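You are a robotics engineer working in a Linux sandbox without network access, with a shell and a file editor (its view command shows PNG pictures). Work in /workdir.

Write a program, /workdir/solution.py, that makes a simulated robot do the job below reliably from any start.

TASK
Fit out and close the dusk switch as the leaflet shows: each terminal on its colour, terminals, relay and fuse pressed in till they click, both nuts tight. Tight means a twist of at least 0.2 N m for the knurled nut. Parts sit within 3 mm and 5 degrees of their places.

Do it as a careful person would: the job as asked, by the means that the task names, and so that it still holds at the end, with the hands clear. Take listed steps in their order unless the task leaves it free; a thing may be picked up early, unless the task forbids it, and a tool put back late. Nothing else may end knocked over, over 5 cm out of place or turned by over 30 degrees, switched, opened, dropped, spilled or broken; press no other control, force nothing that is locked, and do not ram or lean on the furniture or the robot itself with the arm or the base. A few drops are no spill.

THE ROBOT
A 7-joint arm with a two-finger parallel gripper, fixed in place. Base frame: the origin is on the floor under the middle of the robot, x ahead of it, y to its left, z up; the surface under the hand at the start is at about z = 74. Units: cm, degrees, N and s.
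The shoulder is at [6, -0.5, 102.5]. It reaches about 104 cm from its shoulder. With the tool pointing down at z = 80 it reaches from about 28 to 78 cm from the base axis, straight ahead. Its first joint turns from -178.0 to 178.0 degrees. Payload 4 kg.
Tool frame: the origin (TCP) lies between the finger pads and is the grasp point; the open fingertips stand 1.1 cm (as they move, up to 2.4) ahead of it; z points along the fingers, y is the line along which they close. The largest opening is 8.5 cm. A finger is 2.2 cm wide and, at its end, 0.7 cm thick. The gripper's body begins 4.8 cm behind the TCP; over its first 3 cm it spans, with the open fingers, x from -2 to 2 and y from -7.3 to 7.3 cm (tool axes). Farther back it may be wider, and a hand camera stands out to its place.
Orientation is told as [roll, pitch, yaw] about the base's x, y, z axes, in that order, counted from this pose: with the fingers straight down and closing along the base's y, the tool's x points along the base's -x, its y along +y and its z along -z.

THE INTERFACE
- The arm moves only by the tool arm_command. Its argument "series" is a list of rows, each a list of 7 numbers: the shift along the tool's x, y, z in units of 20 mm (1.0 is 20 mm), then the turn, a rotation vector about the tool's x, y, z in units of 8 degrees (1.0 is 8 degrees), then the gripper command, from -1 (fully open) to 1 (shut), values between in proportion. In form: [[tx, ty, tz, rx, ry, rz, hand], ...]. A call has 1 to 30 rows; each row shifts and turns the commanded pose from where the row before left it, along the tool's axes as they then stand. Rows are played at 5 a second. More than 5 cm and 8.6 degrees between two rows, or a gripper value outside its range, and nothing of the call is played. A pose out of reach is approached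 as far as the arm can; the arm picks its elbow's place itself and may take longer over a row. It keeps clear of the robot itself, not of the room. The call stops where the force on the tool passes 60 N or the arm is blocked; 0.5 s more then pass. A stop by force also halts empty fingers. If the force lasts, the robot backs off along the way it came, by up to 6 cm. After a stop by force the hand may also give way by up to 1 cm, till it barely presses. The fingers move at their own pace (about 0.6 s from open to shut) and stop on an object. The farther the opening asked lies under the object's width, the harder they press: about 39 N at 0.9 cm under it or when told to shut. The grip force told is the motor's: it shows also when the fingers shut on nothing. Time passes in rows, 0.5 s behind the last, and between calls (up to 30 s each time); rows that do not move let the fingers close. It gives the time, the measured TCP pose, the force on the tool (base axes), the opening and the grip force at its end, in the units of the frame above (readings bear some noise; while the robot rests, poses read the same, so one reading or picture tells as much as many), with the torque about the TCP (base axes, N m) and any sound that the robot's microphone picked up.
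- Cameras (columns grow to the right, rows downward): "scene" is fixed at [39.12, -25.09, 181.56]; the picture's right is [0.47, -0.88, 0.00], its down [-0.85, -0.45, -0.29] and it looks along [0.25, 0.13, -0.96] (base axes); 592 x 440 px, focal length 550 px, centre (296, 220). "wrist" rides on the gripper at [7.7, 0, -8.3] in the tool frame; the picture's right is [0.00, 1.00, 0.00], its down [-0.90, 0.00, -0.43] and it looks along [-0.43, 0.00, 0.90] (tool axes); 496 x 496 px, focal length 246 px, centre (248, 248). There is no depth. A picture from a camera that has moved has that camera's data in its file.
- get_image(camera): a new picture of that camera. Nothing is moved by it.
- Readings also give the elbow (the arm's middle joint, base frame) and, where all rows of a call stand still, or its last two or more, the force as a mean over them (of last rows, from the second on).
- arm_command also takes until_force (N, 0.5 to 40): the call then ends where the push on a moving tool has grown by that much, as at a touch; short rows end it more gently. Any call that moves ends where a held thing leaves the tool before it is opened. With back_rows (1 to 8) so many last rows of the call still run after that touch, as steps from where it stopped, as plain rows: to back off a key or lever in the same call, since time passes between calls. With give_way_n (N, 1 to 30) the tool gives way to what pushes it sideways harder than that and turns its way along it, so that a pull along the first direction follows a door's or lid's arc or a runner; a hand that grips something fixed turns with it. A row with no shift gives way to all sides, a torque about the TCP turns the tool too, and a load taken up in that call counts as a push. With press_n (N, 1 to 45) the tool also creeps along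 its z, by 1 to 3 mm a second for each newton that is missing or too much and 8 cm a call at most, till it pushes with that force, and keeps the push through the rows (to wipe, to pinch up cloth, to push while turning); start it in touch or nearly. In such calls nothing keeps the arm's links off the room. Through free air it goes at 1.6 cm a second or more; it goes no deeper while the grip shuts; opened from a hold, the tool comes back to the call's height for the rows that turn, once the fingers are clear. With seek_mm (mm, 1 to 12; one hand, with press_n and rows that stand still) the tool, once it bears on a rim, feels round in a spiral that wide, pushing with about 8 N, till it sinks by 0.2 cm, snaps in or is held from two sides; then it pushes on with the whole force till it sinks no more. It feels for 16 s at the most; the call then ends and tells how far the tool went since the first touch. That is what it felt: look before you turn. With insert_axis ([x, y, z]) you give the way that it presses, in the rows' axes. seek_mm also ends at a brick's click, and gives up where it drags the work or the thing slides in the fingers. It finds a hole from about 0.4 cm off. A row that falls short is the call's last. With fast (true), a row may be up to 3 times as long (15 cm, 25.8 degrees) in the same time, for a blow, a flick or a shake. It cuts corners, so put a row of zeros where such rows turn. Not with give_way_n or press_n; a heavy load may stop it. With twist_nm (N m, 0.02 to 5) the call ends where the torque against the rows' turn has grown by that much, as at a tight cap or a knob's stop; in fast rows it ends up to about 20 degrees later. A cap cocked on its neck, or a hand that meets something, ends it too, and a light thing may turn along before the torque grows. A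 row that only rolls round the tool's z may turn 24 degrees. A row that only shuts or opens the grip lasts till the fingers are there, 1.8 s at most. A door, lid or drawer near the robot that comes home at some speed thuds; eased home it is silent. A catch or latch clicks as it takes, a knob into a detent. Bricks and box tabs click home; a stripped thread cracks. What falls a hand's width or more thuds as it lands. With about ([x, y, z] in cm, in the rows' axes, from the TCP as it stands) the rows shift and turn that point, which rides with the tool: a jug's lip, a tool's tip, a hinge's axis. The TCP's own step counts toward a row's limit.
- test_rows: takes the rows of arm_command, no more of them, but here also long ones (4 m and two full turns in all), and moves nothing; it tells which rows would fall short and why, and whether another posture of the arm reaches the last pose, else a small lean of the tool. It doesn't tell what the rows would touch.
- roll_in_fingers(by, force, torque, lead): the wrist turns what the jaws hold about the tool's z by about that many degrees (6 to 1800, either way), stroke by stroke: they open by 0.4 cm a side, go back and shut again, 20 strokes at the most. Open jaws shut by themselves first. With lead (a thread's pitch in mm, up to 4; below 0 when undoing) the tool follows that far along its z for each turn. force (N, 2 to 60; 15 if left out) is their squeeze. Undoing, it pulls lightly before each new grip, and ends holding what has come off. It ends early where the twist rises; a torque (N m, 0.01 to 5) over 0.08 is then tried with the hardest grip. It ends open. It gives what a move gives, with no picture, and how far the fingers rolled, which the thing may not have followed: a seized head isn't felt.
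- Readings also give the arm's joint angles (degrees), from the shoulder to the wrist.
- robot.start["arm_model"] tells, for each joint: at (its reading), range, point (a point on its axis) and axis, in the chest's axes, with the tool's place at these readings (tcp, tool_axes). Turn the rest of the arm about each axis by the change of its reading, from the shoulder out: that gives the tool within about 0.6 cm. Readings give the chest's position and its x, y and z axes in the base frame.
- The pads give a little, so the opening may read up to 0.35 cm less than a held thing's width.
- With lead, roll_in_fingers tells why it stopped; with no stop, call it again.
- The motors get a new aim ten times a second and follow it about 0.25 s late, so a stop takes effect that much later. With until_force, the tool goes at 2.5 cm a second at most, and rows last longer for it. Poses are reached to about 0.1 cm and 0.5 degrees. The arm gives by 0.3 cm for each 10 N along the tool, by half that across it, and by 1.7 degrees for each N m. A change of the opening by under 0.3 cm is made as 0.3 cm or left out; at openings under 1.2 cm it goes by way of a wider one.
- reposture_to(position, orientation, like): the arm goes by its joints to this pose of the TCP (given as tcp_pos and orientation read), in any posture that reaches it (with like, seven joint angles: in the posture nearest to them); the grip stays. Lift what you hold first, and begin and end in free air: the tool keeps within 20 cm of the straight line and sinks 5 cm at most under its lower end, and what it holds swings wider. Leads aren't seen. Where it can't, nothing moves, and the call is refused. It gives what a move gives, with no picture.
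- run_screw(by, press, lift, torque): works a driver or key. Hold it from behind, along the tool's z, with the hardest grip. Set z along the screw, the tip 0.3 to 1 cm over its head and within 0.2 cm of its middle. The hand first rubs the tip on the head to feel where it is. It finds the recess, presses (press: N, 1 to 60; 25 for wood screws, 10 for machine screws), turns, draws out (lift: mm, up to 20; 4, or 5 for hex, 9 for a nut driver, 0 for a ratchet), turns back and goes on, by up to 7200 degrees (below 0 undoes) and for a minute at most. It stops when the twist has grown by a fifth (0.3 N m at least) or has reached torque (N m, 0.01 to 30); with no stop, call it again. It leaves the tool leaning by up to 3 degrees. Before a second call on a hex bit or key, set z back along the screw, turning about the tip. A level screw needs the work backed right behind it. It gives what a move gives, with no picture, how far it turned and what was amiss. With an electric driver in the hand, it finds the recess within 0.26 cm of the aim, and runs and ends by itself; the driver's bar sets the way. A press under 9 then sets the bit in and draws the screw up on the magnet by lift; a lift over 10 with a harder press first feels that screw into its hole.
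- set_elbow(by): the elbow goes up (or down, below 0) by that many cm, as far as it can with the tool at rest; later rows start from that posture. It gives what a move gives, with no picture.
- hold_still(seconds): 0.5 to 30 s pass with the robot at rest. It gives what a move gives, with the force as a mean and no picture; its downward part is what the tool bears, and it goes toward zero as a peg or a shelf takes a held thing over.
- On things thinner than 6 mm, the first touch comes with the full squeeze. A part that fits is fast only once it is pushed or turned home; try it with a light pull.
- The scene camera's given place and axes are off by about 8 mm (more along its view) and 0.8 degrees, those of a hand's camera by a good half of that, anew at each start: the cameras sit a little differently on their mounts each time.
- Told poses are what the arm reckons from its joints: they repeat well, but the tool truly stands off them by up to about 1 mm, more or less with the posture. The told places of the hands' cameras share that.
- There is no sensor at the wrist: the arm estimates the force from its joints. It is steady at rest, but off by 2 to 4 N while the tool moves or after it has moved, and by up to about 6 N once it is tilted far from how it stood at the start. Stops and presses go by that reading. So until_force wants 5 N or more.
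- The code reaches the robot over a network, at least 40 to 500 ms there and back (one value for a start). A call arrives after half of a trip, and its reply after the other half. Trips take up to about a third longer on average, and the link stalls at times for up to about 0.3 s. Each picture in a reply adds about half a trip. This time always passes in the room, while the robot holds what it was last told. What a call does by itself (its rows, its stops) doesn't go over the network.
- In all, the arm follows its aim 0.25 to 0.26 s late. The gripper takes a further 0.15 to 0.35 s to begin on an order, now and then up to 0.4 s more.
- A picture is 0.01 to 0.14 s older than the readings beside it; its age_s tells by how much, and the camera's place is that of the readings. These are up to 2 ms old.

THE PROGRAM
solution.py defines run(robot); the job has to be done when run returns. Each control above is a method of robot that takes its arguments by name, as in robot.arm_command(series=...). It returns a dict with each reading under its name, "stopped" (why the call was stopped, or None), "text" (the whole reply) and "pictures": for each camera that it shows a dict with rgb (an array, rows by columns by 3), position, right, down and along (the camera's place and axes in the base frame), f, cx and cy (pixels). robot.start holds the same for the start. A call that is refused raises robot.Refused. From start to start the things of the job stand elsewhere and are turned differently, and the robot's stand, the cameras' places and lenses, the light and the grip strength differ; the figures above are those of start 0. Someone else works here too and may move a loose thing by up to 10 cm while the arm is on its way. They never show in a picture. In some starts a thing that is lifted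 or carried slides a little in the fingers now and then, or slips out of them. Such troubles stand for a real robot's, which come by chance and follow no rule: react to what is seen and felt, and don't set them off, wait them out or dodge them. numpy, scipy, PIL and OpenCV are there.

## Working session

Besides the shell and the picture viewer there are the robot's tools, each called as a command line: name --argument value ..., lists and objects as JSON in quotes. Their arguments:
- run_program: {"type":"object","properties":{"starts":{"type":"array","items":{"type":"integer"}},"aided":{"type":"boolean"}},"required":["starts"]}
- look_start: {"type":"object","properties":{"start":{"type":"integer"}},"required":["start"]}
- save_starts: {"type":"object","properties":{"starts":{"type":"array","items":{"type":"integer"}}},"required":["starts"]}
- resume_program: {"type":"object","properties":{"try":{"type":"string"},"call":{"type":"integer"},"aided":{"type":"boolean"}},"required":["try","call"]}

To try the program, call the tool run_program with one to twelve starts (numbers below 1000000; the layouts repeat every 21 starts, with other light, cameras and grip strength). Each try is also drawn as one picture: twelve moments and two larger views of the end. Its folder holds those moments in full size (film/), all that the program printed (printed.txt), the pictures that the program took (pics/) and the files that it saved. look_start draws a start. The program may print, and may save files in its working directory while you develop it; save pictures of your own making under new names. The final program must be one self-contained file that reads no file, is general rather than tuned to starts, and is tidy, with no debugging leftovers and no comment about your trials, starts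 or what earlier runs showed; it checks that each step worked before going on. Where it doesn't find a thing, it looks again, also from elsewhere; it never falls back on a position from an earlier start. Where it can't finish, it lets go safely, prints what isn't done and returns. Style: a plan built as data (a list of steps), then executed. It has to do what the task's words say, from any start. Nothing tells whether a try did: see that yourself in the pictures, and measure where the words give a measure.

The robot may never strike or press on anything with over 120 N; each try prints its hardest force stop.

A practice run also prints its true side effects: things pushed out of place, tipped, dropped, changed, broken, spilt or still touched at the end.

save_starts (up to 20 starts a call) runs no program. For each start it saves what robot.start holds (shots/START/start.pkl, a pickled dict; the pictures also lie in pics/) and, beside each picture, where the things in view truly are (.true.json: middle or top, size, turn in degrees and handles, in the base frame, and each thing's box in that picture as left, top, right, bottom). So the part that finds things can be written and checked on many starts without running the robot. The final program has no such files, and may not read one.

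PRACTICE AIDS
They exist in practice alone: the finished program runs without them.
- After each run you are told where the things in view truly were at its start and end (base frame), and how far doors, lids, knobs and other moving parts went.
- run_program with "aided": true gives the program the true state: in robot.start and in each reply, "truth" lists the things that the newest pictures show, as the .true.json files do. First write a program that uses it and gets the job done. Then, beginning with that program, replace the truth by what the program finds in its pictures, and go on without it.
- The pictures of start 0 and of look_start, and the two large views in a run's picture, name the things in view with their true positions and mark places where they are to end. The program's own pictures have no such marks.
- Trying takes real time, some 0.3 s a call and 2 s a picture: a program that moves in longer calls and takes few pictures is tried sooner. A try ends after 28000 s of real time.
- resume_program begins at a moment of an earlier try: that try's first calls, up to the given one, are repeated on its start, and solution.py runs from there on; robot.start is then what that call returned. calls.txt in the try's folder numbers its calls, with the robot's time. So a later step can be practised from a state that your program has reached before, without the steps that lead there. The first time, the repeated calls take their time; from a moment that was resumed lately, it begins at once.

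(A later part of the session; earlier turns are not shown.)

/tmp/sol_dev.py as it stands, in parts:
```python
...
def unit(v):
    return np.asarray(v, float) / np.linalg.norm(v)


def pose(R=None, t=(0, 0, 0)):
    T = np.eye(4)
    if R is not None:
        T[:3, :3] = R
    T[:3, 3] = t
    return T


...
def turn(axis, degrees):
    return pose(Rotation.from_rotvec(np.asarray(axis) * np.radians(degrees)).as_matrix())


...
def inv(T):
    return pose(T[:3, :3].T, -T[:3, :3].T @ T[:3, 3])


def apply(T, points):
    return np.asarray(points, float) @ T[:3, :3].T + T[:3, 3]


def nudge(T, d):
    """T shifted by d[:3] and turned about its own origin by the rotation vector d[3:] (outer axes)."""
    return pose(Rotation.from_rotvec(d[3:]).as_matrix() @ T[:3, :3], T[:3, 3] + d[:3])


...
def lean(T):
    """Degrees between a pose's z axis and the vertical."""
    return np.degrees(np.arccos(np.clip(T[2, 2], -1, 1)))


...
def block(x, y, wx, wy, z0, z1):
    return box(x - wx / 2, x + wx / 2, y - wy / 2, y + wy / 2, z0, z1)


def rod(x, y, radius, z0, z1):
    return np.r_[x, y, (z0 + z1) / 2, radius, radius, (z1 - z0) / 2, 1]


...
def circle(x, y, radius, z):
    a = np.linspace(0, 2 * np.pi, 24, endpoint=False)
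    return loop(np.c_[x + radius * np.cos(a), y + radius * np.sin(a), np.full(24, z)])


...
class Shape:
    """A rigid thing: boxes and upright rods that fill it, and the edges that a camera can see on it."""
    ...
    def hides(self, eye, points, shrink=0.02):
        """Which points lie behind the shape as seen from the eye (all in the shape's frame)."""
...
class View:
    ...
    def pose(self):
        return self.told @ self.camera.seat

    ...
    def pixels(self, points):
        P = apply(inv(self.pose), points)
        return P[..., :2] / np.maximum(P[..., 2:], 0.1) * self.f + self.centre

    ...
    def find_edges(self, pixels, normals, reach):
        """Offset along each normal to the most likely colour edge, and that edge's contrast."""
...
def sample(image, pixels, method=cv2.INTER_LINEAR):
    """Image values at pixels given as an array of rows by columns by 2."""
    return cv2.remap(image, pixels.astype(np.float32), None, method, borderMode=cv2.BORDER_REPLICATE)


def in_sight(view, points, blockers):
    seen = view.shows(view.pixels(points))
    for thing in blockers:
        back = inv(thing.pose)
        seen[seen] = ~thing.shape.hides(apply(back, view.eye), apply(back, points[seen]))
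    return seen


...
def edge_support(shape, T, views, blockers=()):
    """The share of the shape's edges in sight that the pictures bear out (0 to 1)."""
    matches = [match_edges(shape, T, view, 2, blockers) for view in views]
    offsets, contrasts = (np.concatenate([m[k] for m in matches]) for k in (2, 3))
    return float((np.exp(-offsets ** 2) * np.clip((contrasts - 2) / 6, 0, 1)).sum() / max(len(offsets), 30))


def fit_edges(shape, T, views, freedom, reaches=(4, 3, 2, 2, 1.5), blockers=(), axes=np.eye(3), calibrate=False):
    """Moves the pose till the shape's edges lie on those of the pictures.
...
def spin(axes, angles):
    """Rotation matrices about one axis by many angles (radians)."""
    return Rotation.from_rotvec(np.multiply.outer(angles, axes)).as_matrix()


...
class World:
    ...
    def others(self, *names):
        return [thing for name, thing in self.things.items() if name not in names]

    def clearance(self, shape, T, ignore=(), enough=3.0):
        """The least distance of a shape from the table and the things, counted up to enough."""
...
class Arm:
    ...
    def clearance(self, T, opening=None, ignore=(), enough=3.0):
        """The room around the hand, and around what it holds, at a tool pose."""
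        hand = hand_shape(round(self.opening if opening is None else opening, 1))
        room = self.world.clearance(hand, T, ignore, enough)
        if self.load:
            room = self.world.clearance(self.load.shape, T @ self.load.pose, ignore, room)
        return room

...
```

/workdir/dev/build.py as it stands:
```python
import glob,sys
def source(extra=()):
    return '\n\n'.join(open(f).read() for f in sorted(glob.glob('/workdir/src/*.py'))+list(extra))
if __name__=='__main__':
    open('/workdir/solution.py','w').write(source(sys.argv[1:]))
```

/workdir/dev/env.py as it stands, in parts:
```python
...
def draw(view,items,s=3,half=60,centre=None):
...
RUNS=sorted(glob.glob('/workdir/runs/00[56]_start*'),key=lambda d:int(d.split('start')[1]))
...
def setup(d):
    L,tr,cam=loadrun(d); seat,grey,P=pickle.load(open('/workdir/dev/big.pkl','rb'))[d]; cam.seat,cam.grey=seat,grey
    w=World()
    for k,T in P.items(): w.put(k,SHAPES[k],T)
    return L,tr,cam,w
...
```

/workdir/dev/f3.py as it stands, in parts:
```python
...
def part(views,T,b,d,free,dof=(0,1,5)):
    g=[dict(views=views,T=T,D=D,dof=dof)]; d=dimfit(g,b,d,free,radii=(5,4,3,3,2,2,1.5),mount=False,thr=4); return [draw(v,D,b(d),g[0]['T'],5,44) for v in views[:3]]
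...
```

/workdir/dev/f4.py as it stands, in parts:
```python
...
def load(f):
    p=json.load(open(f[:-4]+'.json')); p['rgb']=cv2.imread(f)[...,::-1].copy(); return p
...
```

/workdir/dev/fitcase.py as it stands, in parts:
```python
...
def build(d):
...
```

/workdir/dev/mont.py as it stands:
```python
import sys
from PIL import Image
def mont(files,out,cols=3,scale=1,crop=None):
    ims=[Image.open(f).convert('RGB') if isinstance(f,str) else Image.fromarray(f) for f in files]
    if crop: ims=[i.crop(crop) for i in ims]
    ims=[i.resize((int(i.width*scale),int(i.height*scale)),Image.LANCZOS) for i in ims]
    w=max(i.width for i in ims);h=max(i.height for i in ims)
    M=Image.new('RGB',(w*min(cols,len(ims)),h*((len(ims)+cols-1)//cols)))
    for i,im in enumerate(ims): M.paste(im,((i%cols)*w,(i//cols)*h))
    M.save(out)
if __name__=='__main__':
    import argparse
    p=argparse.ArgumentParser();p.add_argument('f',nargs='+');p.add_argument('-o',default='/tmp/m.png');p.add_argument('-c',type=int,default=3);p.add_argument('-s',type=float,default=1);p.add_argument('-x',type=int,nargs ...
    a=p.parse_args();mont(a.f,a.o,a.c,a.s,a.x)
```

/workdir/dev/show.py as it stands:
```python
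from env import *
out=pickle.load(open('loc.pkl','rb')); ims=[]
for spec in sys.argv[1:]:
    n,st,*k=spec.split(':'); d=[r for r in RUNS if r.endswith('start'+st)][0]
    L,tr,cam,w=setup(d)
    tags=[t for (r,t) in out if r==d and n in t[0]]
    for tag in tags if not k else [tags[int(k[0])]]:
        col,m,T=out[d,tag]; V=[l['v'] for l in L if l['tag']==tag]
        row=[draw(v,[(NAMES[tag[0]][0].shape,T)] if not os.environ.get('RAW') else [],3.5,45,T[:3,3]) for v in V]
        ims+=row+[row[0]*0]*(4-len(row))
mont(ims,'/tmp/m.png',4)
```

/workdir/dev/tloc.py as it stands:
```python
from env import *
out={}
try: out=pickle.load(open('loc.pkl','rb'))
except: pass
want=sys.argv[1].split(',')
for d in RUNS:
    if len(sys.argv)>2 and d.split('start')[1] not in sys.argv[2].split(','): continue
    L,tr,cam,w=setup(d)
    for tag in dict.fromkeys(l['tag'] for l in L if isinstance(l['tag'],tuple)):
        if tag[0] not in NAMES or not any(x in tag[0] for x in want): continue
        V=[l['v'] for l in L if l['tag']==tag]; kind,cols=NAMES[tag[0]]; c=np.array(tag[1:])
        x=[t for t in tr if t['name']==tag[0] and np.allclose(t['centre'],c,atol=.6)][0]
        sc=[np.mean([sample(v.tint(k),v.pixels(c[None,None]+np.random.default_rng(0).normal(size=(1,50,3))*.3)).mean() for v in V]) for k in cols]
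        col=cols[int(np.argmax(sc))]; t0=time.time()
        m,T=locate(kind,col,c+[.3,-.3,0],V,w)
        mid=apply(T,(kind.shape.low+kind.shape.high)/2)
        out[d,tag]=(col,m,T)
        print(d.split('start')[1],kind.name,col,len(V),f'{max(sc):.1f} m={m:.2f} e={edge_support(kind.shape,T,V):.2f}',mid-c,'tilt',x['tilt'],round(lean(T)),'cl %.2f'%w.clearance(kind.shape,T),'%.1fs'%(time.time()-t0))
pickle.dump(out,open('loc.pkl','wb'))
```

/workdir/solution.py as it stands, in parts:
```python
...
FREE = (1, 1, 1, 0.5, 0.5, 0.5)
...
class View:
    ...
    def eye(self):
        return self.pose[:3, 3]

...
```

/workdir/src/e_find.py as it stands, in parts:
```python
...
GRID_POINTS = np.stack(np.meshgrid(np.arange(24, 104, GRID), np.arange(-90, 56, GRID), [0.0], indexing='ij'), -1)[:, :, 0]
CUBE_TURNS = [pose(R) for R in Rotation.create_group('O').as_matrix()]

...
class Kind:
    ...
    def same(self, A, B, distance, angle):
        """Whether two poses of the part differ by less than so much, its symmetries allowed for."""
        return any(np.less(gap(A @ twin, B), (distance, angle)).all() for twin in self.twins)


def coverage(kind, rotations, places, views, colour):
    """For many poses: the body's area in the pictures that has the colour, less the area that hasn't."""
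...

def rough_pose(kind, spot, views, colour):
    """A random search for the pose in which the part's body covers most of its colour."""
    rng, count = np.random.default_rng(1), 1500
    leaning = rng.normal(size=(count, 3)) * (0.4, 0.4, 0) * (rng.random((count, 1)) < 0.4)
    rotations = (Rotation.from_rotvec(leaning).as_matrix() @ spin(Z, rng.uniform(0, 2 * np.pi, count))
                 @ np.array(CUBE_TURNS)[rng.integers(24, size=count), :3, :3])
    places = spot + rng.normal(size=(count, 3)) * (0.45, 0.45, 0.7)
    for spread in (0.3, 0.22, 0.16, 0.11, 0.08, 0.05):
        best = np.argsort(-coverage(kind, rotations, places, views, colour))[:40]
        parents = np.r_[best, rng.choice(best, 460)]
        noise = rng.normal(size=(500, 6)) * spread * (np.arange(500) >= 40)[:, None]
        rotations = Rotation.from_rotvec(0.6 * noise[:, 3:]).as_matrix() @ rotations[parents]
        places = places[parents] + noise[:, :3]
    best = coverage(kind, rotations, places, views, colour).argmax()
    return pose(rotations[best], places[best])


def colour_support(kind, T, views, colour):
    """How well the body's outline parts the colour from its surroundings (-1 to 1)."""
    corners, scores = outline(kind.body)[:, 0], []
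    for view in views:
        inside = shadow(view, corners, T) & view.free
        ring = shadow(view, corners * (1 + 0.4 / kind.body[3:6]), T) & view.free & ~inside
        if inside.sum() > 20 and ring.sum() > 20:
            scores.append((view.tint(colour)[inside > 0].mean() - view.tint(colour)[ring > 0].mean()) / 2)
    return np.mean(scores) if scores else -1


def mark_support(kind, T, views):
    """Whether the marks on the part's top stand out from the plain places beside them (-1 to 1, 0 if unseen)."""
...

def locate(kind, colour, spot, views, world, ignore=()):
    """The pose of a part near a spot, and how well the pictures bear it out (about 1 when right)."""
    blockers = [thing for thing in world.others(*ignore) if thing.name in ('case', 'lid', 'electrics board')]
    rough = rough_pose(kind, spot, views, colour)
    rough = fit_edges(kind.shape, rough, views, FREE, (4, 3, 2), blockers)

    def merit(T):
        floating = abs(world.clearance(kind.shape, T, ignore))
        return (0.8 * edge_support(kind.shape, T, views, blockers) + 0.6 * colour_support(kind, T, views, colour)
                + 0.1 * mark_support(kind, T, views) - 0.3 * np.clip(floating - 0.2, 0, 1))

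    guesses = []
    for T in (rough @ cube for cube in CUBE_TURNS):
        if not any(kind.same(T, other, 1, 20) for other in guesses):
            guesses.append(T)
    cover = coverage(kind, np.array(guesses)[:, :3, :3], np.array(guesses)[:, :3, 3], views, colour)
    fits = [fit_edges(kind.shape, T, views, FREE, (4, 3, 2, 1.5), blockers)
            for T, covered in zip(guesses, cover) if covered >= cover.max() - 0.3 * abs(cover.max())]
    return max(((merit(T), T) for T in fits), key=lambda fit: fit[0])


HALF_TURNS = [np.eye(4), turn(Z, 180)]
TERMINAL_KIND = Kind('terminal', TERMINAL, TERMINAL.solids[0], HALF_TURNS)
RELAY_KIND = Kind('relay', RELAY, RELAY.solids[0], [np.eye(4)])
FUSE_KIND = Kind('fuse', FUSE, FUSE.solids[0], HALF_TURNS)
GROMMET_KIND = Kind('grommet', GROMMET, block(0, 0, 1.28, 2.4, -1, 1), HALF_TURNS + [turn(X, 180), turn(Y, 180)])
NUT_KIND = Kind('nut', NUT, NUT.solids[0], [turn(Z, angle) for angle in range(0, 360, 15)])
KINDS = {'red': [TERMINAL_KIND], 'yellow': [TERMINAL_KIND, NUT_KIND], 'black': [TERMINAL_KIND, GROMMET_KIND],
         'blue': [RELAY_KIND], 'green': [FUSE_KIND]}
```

View /tmp/m.png

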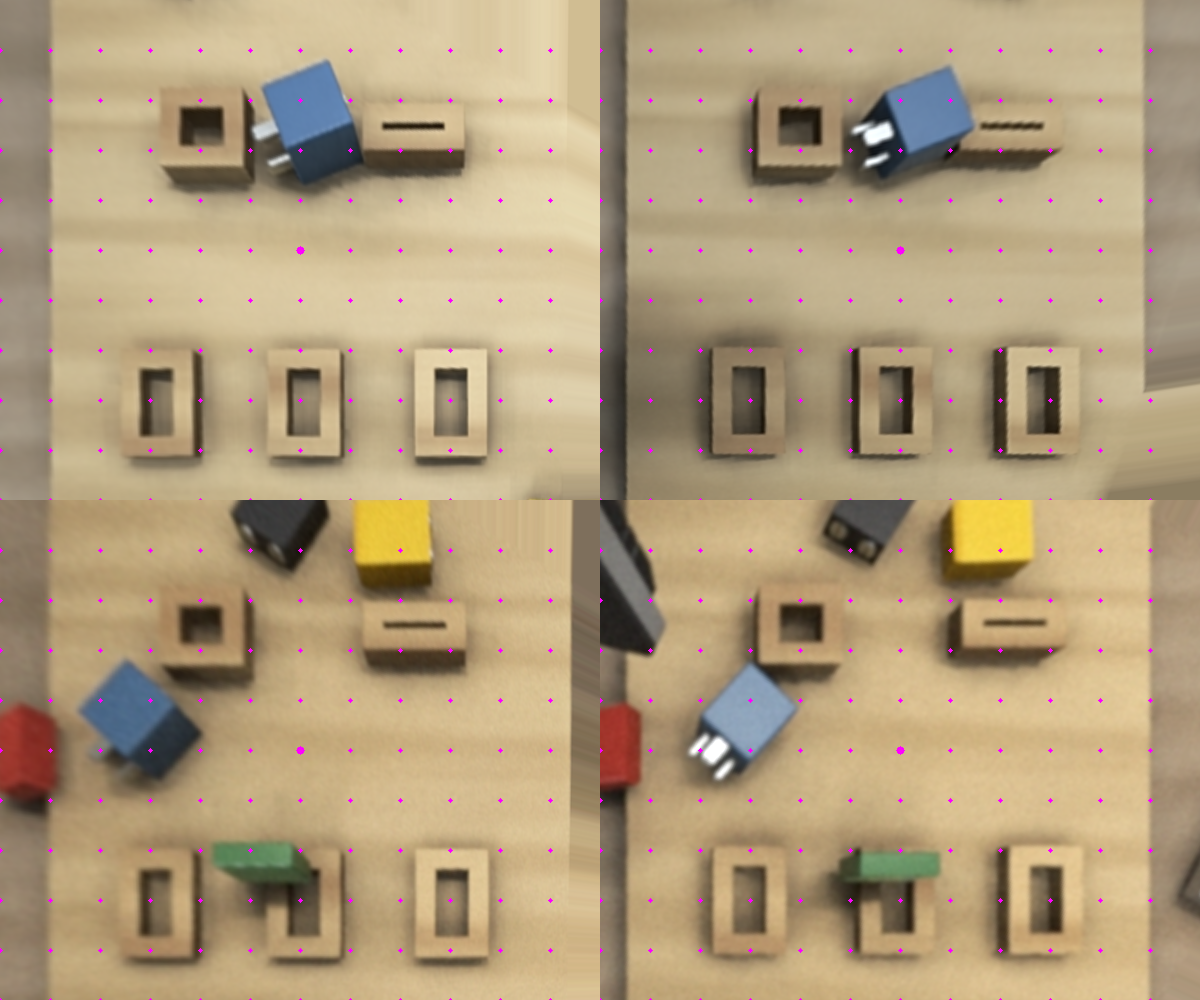

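```bash
cd /workdir && python3 - <<'E'
import re
s=open('src/e_find.py').read()
a=s.index('def rough_pose'); b=s.index('def colour_support')
s=s[:a]+'''def rough_pose(kind, spot, views, colour, face, leaning, seed):
    """A random search for the pose in which the body covers most of its colour, lying on a face or leaning."""
    rng, count = np.random.default_rng(seed), 600
    give = np.array([leaning, leaning, 1])
    rotations = (Rotation.from_rotvec(rng.normal(size=(count, 3)) * give * (0.4, 0.4, 0)).as_matrix()
                 @ spin(Z, rng.uniform(0, 2 * np.pi, count)) @ face[:3, :3])
    places = spot + rng.normal(size=(count, 3)) * (0.4, 0.4, 0.6)
    for spread in (0.3, 0.22, 0.16, 0.11, 0.08):
        best = np.argsort(-coverage(kind, rotations, places, views, colour))[:25]
        parents = np.r_[best, rng.choice(best, 225)]
        noise = rng.normal(size=(250, 6)) * spread * (np.arange(250) >= 25)[:, None]
        rotations = Rotation.from_rotvec(noise[:, 3:] * give).as_matrix() @ rotations[parents]
        places = places[parents] + noise[:, :3]
    best = coverage(kind, rotations, places, views, colour).argmax()
    return pose(rotations[best], places[best])


'''+s[b:]
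a=s.index('def locate'); b=s.index('HALF_TURNS =')
s=s[:a]+'''def locate(kind, colour, spot, views, world, ignore=()):
    """The pose of a part near a spot, and how well the pictures bear it out (about 1 when right)."""
    blockers = [thing for thing in world.others(*ignore) if thing.name in ('case', 'lid', 'electrics board')]

    def fitted(guess):
        T = fit_edges(kind.shape, guess, views, FREE, (4, 3, 2, 1.5), blockers)
        floating = abs(world.clearance(kind.shape, T, ignore))
        return (0.8 * edge_support(kind.shape, T, views, blockers) + 0.6 * colour_support(kind, T, views, colour)
                + 0.1 * mark_support(kind, T, views) - 0.3 * np.clip(floating - 0.2, 0, 1)), T

    def best(fits):
        return max(fits, key=lambda fit: fit[0])

    fits = []
    for seed, leaning in enumerate((0, 1, 1, 1)):
        rough = best(fitted(rough_pose(kind, spot, views, colour, face, leaning, seed)) for face in FACES)[1]
        guesses = []
        for T in (rough @ cube for cube in CUBE_TURNS):
            if not any(kind.same(T, other, 1, 20) for other in guesses):
                guesses.append(T)
        cover = coverage(kind, np.array(guesses)[:, :3, :3], np.array(guesses)[:, :3, 3], views, colour)
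        fits += [fitted(T) for T, covered in zip(guesses, cover) if covered >= cover.max() - 0.3 * abs(cover.max())]
        spot = best(fits)[1][:3, 3]
        if best(fits)[0] > 1.0 and seed > 0:
            break
    return best(fits)


'''+s[b:]
s=s.replace("CUBE_TURNS = [","FACES = (np.eye(4), turn(X, 90), turn(Y, 90))\nCUBE_TURNS = [")
open('src/e_find.py','w').write(s)
E
cd dev; python3 tloc.py relay,nut
```

```text
0 relay blue 4 1.0 m=0.90 e=0.61 [-0.12  0.11  0.04] tilt 90 90 cl 0.04 3.8s
0 nut yellow 4 0.9 m=1.08 e=0.69 [0.02 0.12 0.01] tilt 42 41 cl 0.01 0.9s
0 nut yellow 4 0.8 m=1.12 e=0.75 [0.02 0.11 0.07] tilt 0 2 cl 0.03 0.9s
1 relay blue 4 1.0 m=1.06 e=0.69 [ 0.06 -0.02  0.01] tilt 90 90 cl -0.02 2.6s
1 nut yellow 4 0.9 m=1.14 e=0.75 [ 0.01  0.06 -0.03] tilt 40 39 cl 0.01 0.9s
1 nut yellow 4 0.7 m=1.06 e=0.71 [ 0.02  0.04 -0.01] tilt 0 3 cl -0.07 0.9s
3 relay blue 3 1.0 m=1.02 e=0.69 [-0.1   0.26 -0.09] tilt 90 91 cl -0.12 1.5s
3 nut yellow 3 0.9 m=1.08 e=0.70 [ 0.01  0.18 -0.11] tilt 46 44 cl -0.09 0.7s
3 nut yellow 4 0.9 m=1.10 e=0.72 [ 0.09  0.18 -0.11] tilt 41 39 cl -0.06 0.9s
4 relay blue 3 0.9 m=1.03 e=0.74 [-0.02 -0.05 -0.04] tilt 90 90 cl -0.03 1.8s
4 nut yellow 4 0.7 m=1.07 e=0.68 [-0.1   0.   -0.02] tilt 0 2 cl -0.07 0.9s
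4 nut yellow 4 0.9 m=1.12 e=0.74 [-0.09 -0.06  0.01] tilt 44 43 cl -0.01 0.9s
5 relay blue 3 0.8 m=1.05 e=0.72 [ 0.02 -0.11  0.11] tilt 90 89 cl 0.08 1.8s
5 nut yellow 4 1.0 m=1.12 e=0.73 [0.02 0.02 0.03] tilt 54 54 cl 0.02 0.9s
5 nut yellow 4 0.9 m=1.12 e=0.75 [0.05 0.03 0.09] tilt 48 47 cl 0.03 0.9s
6 relay blue 4 1.0 m=0.89 e=0.60 [-0.05  0.08  0.02] tilt 90 89 cl 0.03 3.5s
6 nut yellow 4 0.9 m=1.13 e=0.70 [-0.05 -0.01  0.06] tilt 0 1 cl 0.03 1.0s
6 nut yellow 4 0.8 m=1.10 e=0.73 [ 0.02 -0.01  0.04] tilt 0 2 cl -0.01 0.9s
8 relay blue 4 1.0 m=1.04 e=0.72 [ 0.01  0.09 -0.01] tilt 90 90 cl 0.01 2.3s
8 nut yellow 4 0.8 m=1.11 e=0.72 [0.07 0.05 0.  ] tilt 0 3 cl -0.05 0.9s
8 nut yellow 4 0.8 m=1.11 e=0.74 [ 0.06 -0.06 -0.03] tilt 0 4 cl -0.06 0.9s
9 relay blue 3 1.0 m=1.06 e=0.73 [-0.07 -0.04 -0.06] tilt 90 91 cl -0.05 1.9s
9 nut yellow 4 0.7 m=1.08 e=0.77 [-0.01  0.11 -0.  ] tilt 0 3 cl -0.07 1.0s
9 nut yellow 4 0.7 m=1.03 e=0.71 [-0.03  0.1  -0.03] tilt 0 3 cl -0.08 1.0s
12 relay blue 4 1.0 m=1.05 e=0.74 [-0.01  0.07 -0.01] tilt 90 91 cl -0.02 2.3s
12 nut yellow 4 0.7 m=1.05 e=0.74 [ 0.01 -0.04  0.01] tilt 0 4 cl -0.05 1.0s
12 nut yellow 4 0.7 m=1.07 e=0.74 [ 0.08  0.05 -0.02] tilt 0 2 cl -0.07 1.0s
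13 relay blue 4 1.0 m=0.98 e=0.66 [-0.07  0.1  -0.02] tilt 90 91 cl -0.03 4.6s
13 nut yellow 4 0.8 m=1.10 e=0.73 [-0.    0.05 -0.05] tilt 0 4 cl -0.11 1.0s
13 nut yellow 4 0.8 m=1.10 e=0.73 [ 0.03  0.05 -0.03] tilt 0 4 cl -0.10 0.9s
16 relay blue 4 0.9 m=0.99 e=0.71 [-0.09 -0.06  0.06] tilt 90 90 cl 0.07 4.3s
16 nut yellow 3 0.9 m=1.10 e=0.70 [-0.01  0.07  0.05] tilt 0 3 cl -0.00 0.6s
16 nut yellow 4 0.8 m=1.09 e=0.71 [0.04 0.05 0.03] tilt 0 3 cl -0.03 1.0s
19 relay blue 4 1.0 m=0.94 e=0.65 [ 0.01 -0.05 -0.03] tilt 90 90 cl -0.01 4.8s
19 nut yellow 2 1.0 m=1.11 e=0.68 [-0.01  0.02  0.05] tilt 0 2 cl -0.00 0.5s
19 nut yellow 4 0.8 m=1.08 e=0.73 [ 0.03 -0.01 -0.03] tilt 0 3 cl -0.09 0.9s
```

```bash
cd /workdir/dev && python3 tloc.py term,grom | awk '{print}' | cut -c1-110 > /tmp/tg.txt; awk '{split($6,a,"="); if (a[2]<1.0) print}' /tmp/tg.txt; wc -l /tmp/tg.txt
cat > dims.py <<'E'
from env import *
from scipy.optimize import least_squares
def fitdims(groups,build,dims,free,reaches=(3,2,2,1.5),freedom=FREE):
    for r in reaches:
        sh=build(dims); A=[];b=[];W=[]
        dS={k:build({**dims,k:dims[k]+.01}) for k in free}
        for g in groups:
            g[1]=T=fit_edges(sh,g[1],g[0],freedom,(r,r),g[2])
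            J=[];o=[];w=[]
            for v in g[0]:
                eye=apply(inv(T),v.eye); idx=np.nonzero(~sh.hides(eye,sh.points))[0]
                P=apply(T,sh.points[idx]); ok=S.in_sight(v,P,g[2]); idx,P=idx[ok],P[ok]
                if len(idx)<3: continue
                px=v.pixels(P); al=v.pixels(P+.1*sh.tangents[idx]@T[:3,:3].T)-px; Ln=np.linalg.norm(al,axis=1); n=al[:,::-1]*[-1,1]/Ln[:,None]
                off,c=v.find_edges(px,n,r); cols=[]
                for k in free:
                    E=dS[k].edges; Q=E[sh.owner,0]+sh.part[:,None]*(E[sh.owner,1]-E[sh.owner,0])
                    cols.append(((v.pixels(apply(T,Q[idx]))-px)*n).sum(1)/.01)
                for i in range(6):
                    cols.append(((v.pixels(apply(nudge(T,np.eye(6)[i]*.001),sh.points[idx]))-px)*n).sum(1)/.001*(freedom[i]>0))
                J.append(np.array(cols).T);o.append(off);w.append(np.clip((c-4)/25,0,1)*(Ln>.25*Ln.max())/(1+(off/(r/2))**2))
            J,o,w=map(np.concatenate,(J,o,w)); H=(J.T*w)@J+1e-3*np.eye(J.shape[1]); gr=(J.T*w)@o; k=len(free)
            K=np.linalg.solve(H[k:,k:],np.c_[H[k:,:k],gr[k:]])
            A.append(H[:k,:k]-H[:k,k:]@K[:,:k]); b.append(gr[:k]-H[:k,k:]@K[:,k])
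        step=np.linalg.solve(sum(A)+30*np.eye(len(free)),sum(b))
        dims={**dims,**{k:dims[k]+s for k,s in zip(free,step)}}
    print({k:round(float(dims[k]),3) for k in free}, np.mean([edge_support(build(dims),g[1],g[0],g[2]) for g in groups]), [round(lean(g[1]),1) for g in groups])
    return dims
out=pickle.load(open('loc.pkl','rb'))
def groups(name,n=8):
    G=[]
    for d in RUNS[:n]:
        L,tr,cam,w=setup(d)
        for (r,tag),(col,m,T) in out.items():
            if r==d and name in tag[0] and m>.97: G.append([[l['v'] for l in L if l['tag']==tag],T,[w.things['electrics board']]])
    return G
if __name__=='__main__':
    D=dict(x=2.6,y=2.2,h=1.35,l=1.1,ay=.6,aw=.6,t=.12,bx=.7,by=-.3,bw=.6)
    fitdims(groups('relay',12),lambda d:Shape([block(0,0,d['x'],d['y'],-d['h'],d['h']),block(0,d['ay'],d['aw'],d['t'],-d['h']-d['l'],-d['h']),*(block(s*d['bx'],d['by'],d['t'],d['bw'],-d['h']-d['l'],-d['h']) for s in(-1,1))]),D,list(D))
    D=dict(x=2.9,y=.9,h=1.05,l=1.1,t=.12,bx=.8,bw=.8)
    fitdims(groups('fuse',12),lambda d:Shape([block(0,0,d['x'],d['y'],-d['h'],d['h']),*(block(s*d['bx'],0,d['bw'],d['t'],-d['h']-d['l'],-d['h']) for s in(-1,1))]),D,list(D))
    D=dict(r=1.3,h=.5,c=.75,l=.5,hole=.32)
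    fitdims(groups('nut'),lambda d:Shape([rod(0,0,d['r'],-d['h'],d['h']),rod(0,0,d['c'],-d['h']-d['l'],-d['h'])],marks=[circle(0,0,d['hole'],z) for z in(d['h'],-d['h']-d['l'])]),D,list(D))
    D=dict(x=1.2,y=2.6,h=1.5)
    fitdims(groups('term',6),lambda d:Shape([block(0,0,d['x'],d['y'],-d['h'],d['h'])]),D,list(D))
E
python3 dims.py
```

```text
0 grommet black 4 1.0 m=0.94 e=0.65 [0.03 0.09 0.04] tilt 90 90 cl 0.03 1.4s
0 grommet black 4 1.0 m=0.93 e=0.72 [0.01 0.08 0.01] tilt 0 179 cl 0.02 1.5s
1 grommet black 4 1.0 m=0.99 e=0.70 [-0.03 -0.    0.  ] tilt 0 180 cl 0.03 1.7s
1 grommet black 4 1.0 m=0.97 e=0.69 [ 0.    0.02 -0.02] tilt 0 0 cl 0.01 1.7s
3 grommet black 4 1.0 m=0.66 e=0.37 [0.25 0.19 0.15] tilt 0 92 cl -0.11 1.5s
3 grommet black 4 1.0 m=0.94 e=0.64 [-0.01  0.17 -0.06] tilt 90 90 cl -0.06 1.6s
3 terminal black 4 1.0 m=0.98 e=0.66 [-0.06  0.17 -0.11] tilt 90 88 cl -0.15 2.3s
3 terminal yellow 4 0.5 m=0.89 e=0.58 [-0.01  0.16 -0.11] tilt 90 88 cl -0.14 1.9s
4 grommet black 4 1.0 m=0.94 e=0.66 [-0.07  0.02 -0.  ] tilt 0 179 cl -0.00 1.7s
4 grommet black 4 1.0 m=0.96 e=0.71 [-0.02 -0.02 -0.02] tilt 0 180 cl 0.00 1.6s
4 terminal black 3 1.0 m=0.92 e=0.62 [-0.06 -0.13 -0.03] tilt 98 101 cl -0.03 1.5s
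5 grommet black 4 1.0 m=0.97 e=0.74 [ 0.03 -0.05  0.04] tilt 0 179 cl 0.05 1.5s
6 grommet black 4 1.0 m=0.93 e=0.69 [-0.04  0.02  0.02] tilt 0 0 cl 0.04 1.7s
8 grommet black 4 1.0 m=0.98 e=0.71 [-0.02 -0.06 -0.04] tilt 0 179 cl -0.03 1.7s
8 grommet black 4 0.9 m=0.99 e=0.69 [ 0.07 -0.   -0.06] tilt 27 153 cl -0.11 1.7s
9 grommet black 4 1.0 m=0.94 e=0.72 [-0.06  0.1  -0.08] tilt 0 0 cl -0.06 1.6s
9 grommet black 4 1.0 m=0.91 e=0.64 [-0.04  0.1  -0.05] tilt 0 179 cl -0.04 1.6s
12 grommet black 4 0.9 m=0.66 e=0.40 [-0.03 -0.15  0.32] tilt 0 85 cl 0.01 1.5s
12 grommet black 4 0.9 m=0.88 e=0.65 [ 0.02 -0.02 -0.04] tilt 0 179 cl -0.02 1.7s
12 terminal black 3 1.0 m=0.97 e=0.72 [-0.04 -0.01 -0.04] tilt 66 114 cl -0.13 1.6s
13 grommet black 4 1.0 m=0.96 e=0.68 [-0.   -0.02 -0.04] tilt 0 178 cl -0.04 1.7s
13 grommet black 4 1.0 m=0.98 e=0.69 [-0.04 -0.04 -0.05] tilt 0 179 cl -0.04 1.6s
13 terminal red 4 0.5 m=0.96 e=0.66 [ 0.03 -0.01 -0.08] tilt 120 123 cl -0.10 2.2s
19 grommet black 4 1.0 m=0.95 e=0.68 [ 0.02  0.   -0.  ] tilt 0 1 cl 0.02 1.7s
60 /tmp/tg.txt
{'x': 2.55, 'y': 2.14, 'h': 1.369, 'l': 0.971, 'ay': 0.609, 'aw': 0.536, 't': 0.181, 'bx': 0.7, 'by': -0.291, 'bw': 0.511} 0.8116917873737687 [np.float64(90.3), np.float64(90.6), np.float64(90.1), np.float64(89.6), np.float64(89.6), np.float64(90.0), np.float64(90.1), np.float64(89.8), np.float64(89.7)]
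{'x': 2.849, 'y': 0.83, 'h': 1.067, 'l': 1.023, 't': 0.001, 'bx': 0.8, 'bw': 0.834} 0.7799555456841438 [np.float64(0.2), np.float64(90.2), np.float64(90.8), np.float64(90.5), np.float64(91.2), np.float64(90.8), np.float64(92.2), np.float64(91.9), np.float64(89.7), np.float64(90.5), np.float64(91.1), np.float64(89.9)]
{'r': 1.318, 'h': 0.505, 'c': 0.732, 'l': 0.48, 'hole': 0.341} 0.7565556577511324 [np.float64(41.7), np.float64(0.7), np.float64(39.0), np.float64(2.4), np.float64(44.5), np.float64(39.5), np.float64(2.1), np.float64(43.6), np.float64(54.9), np.float64(47.0), np.float64(1.2), np.float64(1.5), np.float64(2.0), np.float64(3.1), np.float64(1.4), np.float64(2.6)]
{'x': 1.135, 'y': 2.616, 'h': 1.495} 0.7771404562556643 [np.float64(88.5), np.float64(88.9), np.float64(91.5), np.float64(92.1), np.float64(88.6), np.float64(88.5), np.float64(87.4), np.float64(88.0), np.float64(88.2), np.float64(91.8), np.float64(104.1), np.float64(89.4), np.float64(89.0), np.float64(102.2), np.float64(90.8), np.float64(89.5)]
```

```bash
cd /workdir/dev && python3 show.py grom:3:0 grom:12:0 term:13:0 term:0:2
```

```text
(no output)
```

View /tmp/m.png

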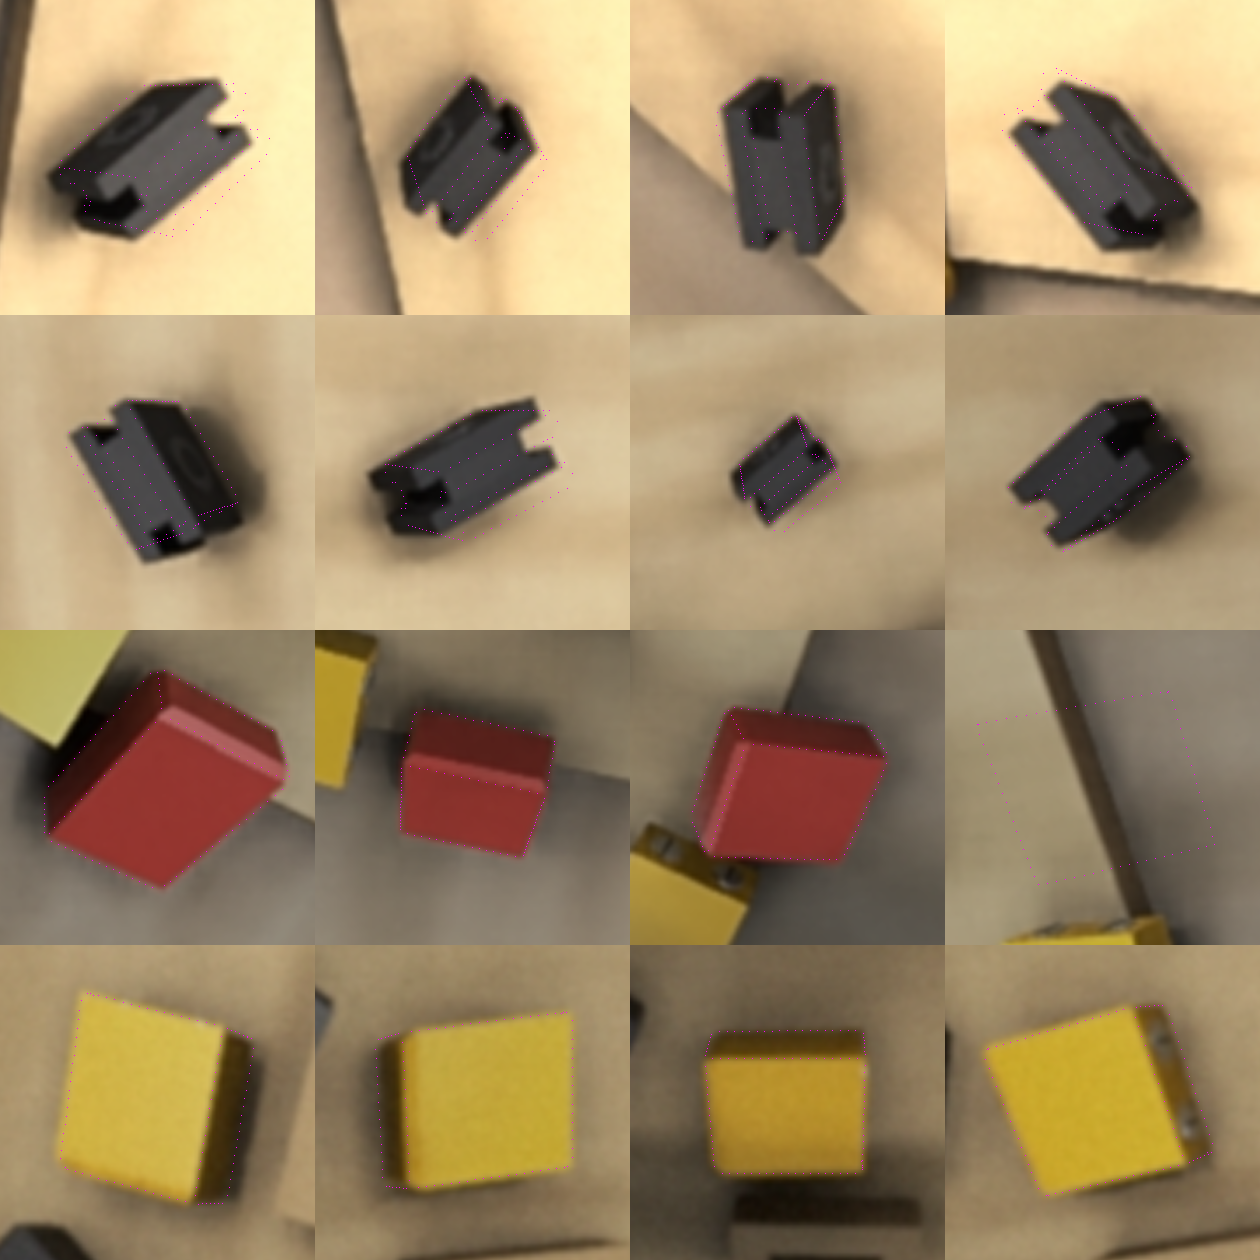

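```bash
cd /workdir/dev && cat > tgrom.py <<'E'
from env import *
out=pickle.load(open('loc.pkl','rb')); ims=[]
for d in RUNS:
    L,tr,cam,w=setup(d)
    for (r,tag),(col,m,T) in out.items():
        if r==d and 'grom' in tag[0] and 60<lean(T)<120 and m>.85:
            print(d,tag,T[2,:3])
            row=[draw(l['v'],[],5,30,T[:3,3]) for l in L if l['tag']==tag]
            ims+=[(255*(np.clip(i/160,0,1))**.7).astype('u1') for i in row+[row[0]*0]*(4-len(row))]
mont(ims[:16],'/tmp/m.png',4)
E
python3 tgrom.py
```

```text
/workdir/runs/005_start0 ('slide-in grommet', 62.0, -26.2, 75.2) [ 0.01 -1.   -0.01]
/workdir/runs/006_start3 ('slide-in grommet', 65.4, -26.1, 75.2) [ 0. -1. -0.]
/workdir/runs/006_start6 ('slide-in grommet', 42.5, -34.4, 74.6) [ 1.   -0.01  0.05]
/workdir/runs/006_start16 ('slide-in grommet', 54.9, -52.2, 75.2) [ 0.01 -1.   -0.  ]
/workdir/runs/006_start16 ('slide-in grommet', 43.0, -31.0, 74.6) [-1.   -0.    0.02]
```

View /tmp/m.png

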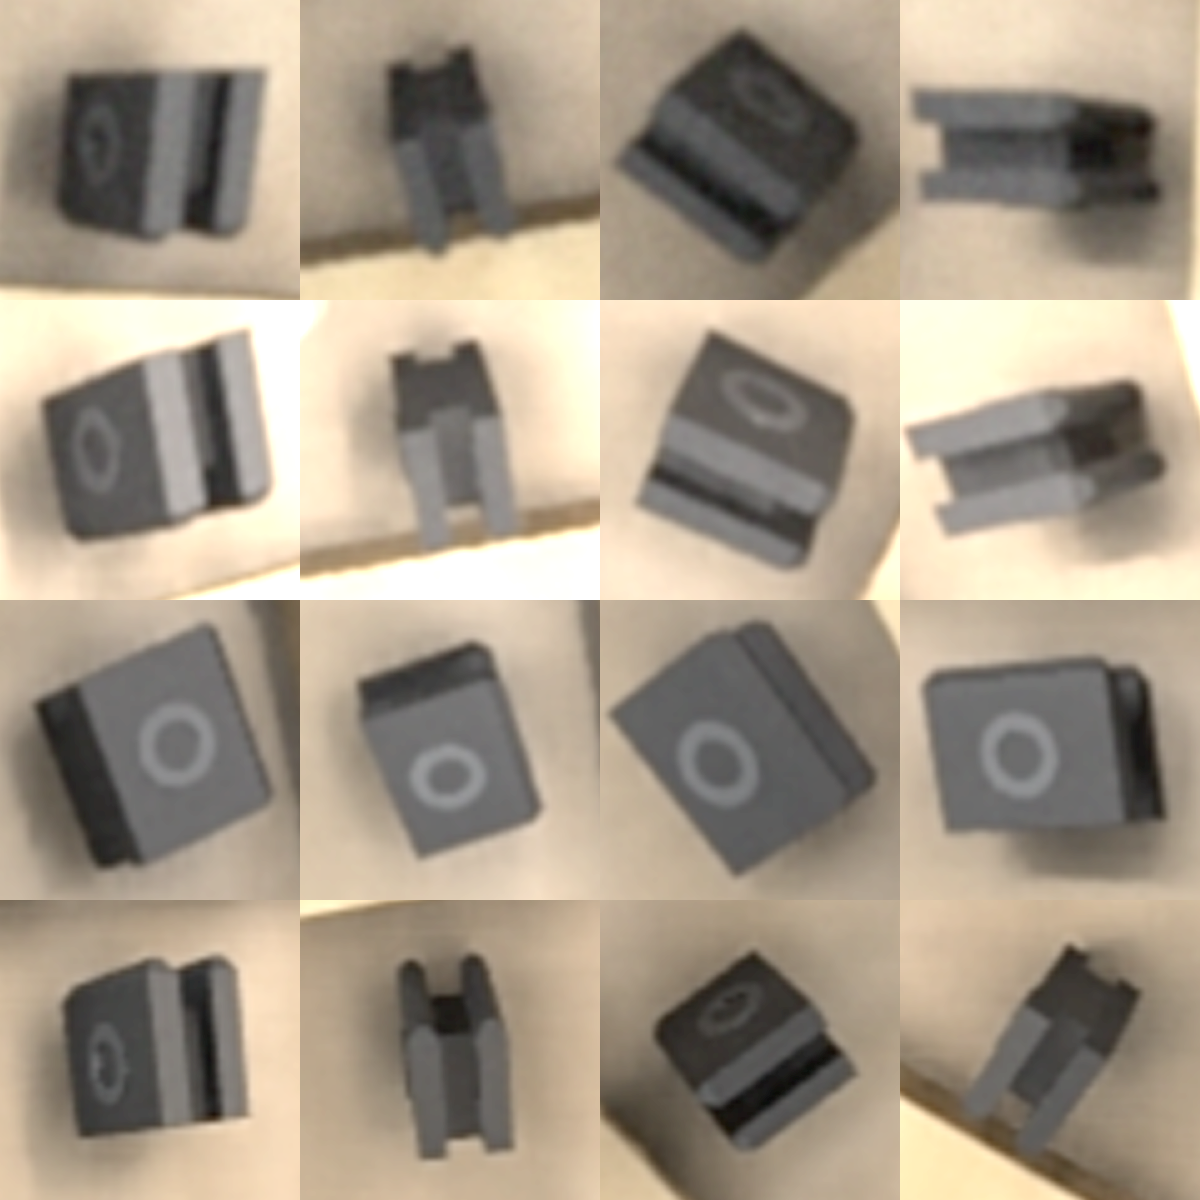

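```bash
cd /workdir/dev && cat > tface.py <<'E'
from env import *
out=pickle.load(open('loc.pkl','rb')); ims={'relay':[],'term':[],'grom':[]}
u,v=np.meshgrid(np.arange(-1.6,1.6,.02),np.arange(1.6,-1.6,-.02))
for d in RUNS:
    L,tr,cam,w=setup(d)
    for (r,tag),(col,m,T) in out.items():
        if r!=d or m<.85: continue
        for k in ims:
            if k not in tag[0] or len(ims[k])>=16: continue
            best=None
            for l in L:
                if l['tag']!=tag: continue
                for F,P in ([(np.eye(4),np.stack([u,v,u*0+1.4],-1))] if k=='relay' else [(F,np.stack([u,v,u*0+1.5],-1)) for F in(np.eye(4),turn(X,180))] if k=='term' else [(F@turn(Z,90)@turn(X,90),np.stack([u,v,u*0+.64],-1)) for F in(np.eye(4),turn(Z,180))]):
                    A=T@F; f=unit(l['v'].eye-A[:3,3])@A[:3,2]
                    im=sample(l['v'].rgb,l['v'].pixels(apply(A,P)),cv2.INTER_CUBIC)
                    s=f*(1 if k!='term' else im[40:120,65:95].std((0,1)).mean()*(f>.25))
                    if best is None or s>best[0]: best=s,im
            im=best[1]; im=(255*np.clip(im/np.percentile(im[50:110,50:110],99.5)*.9,0,1)).astype('u1')
            for a in range(-3,4):
                for b in range(-3,4): cv2.circle(im,(80+25*a,80+25*b),1,(255,0,255),-1)
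            ims[k].append(im)
ims['relay']+=[ims['relay'][0]*0]*4
mont(sum(ims.values(),[]),'/tmp/m.png',8)
E
python3 tface.py
```

```text
(no output)
```

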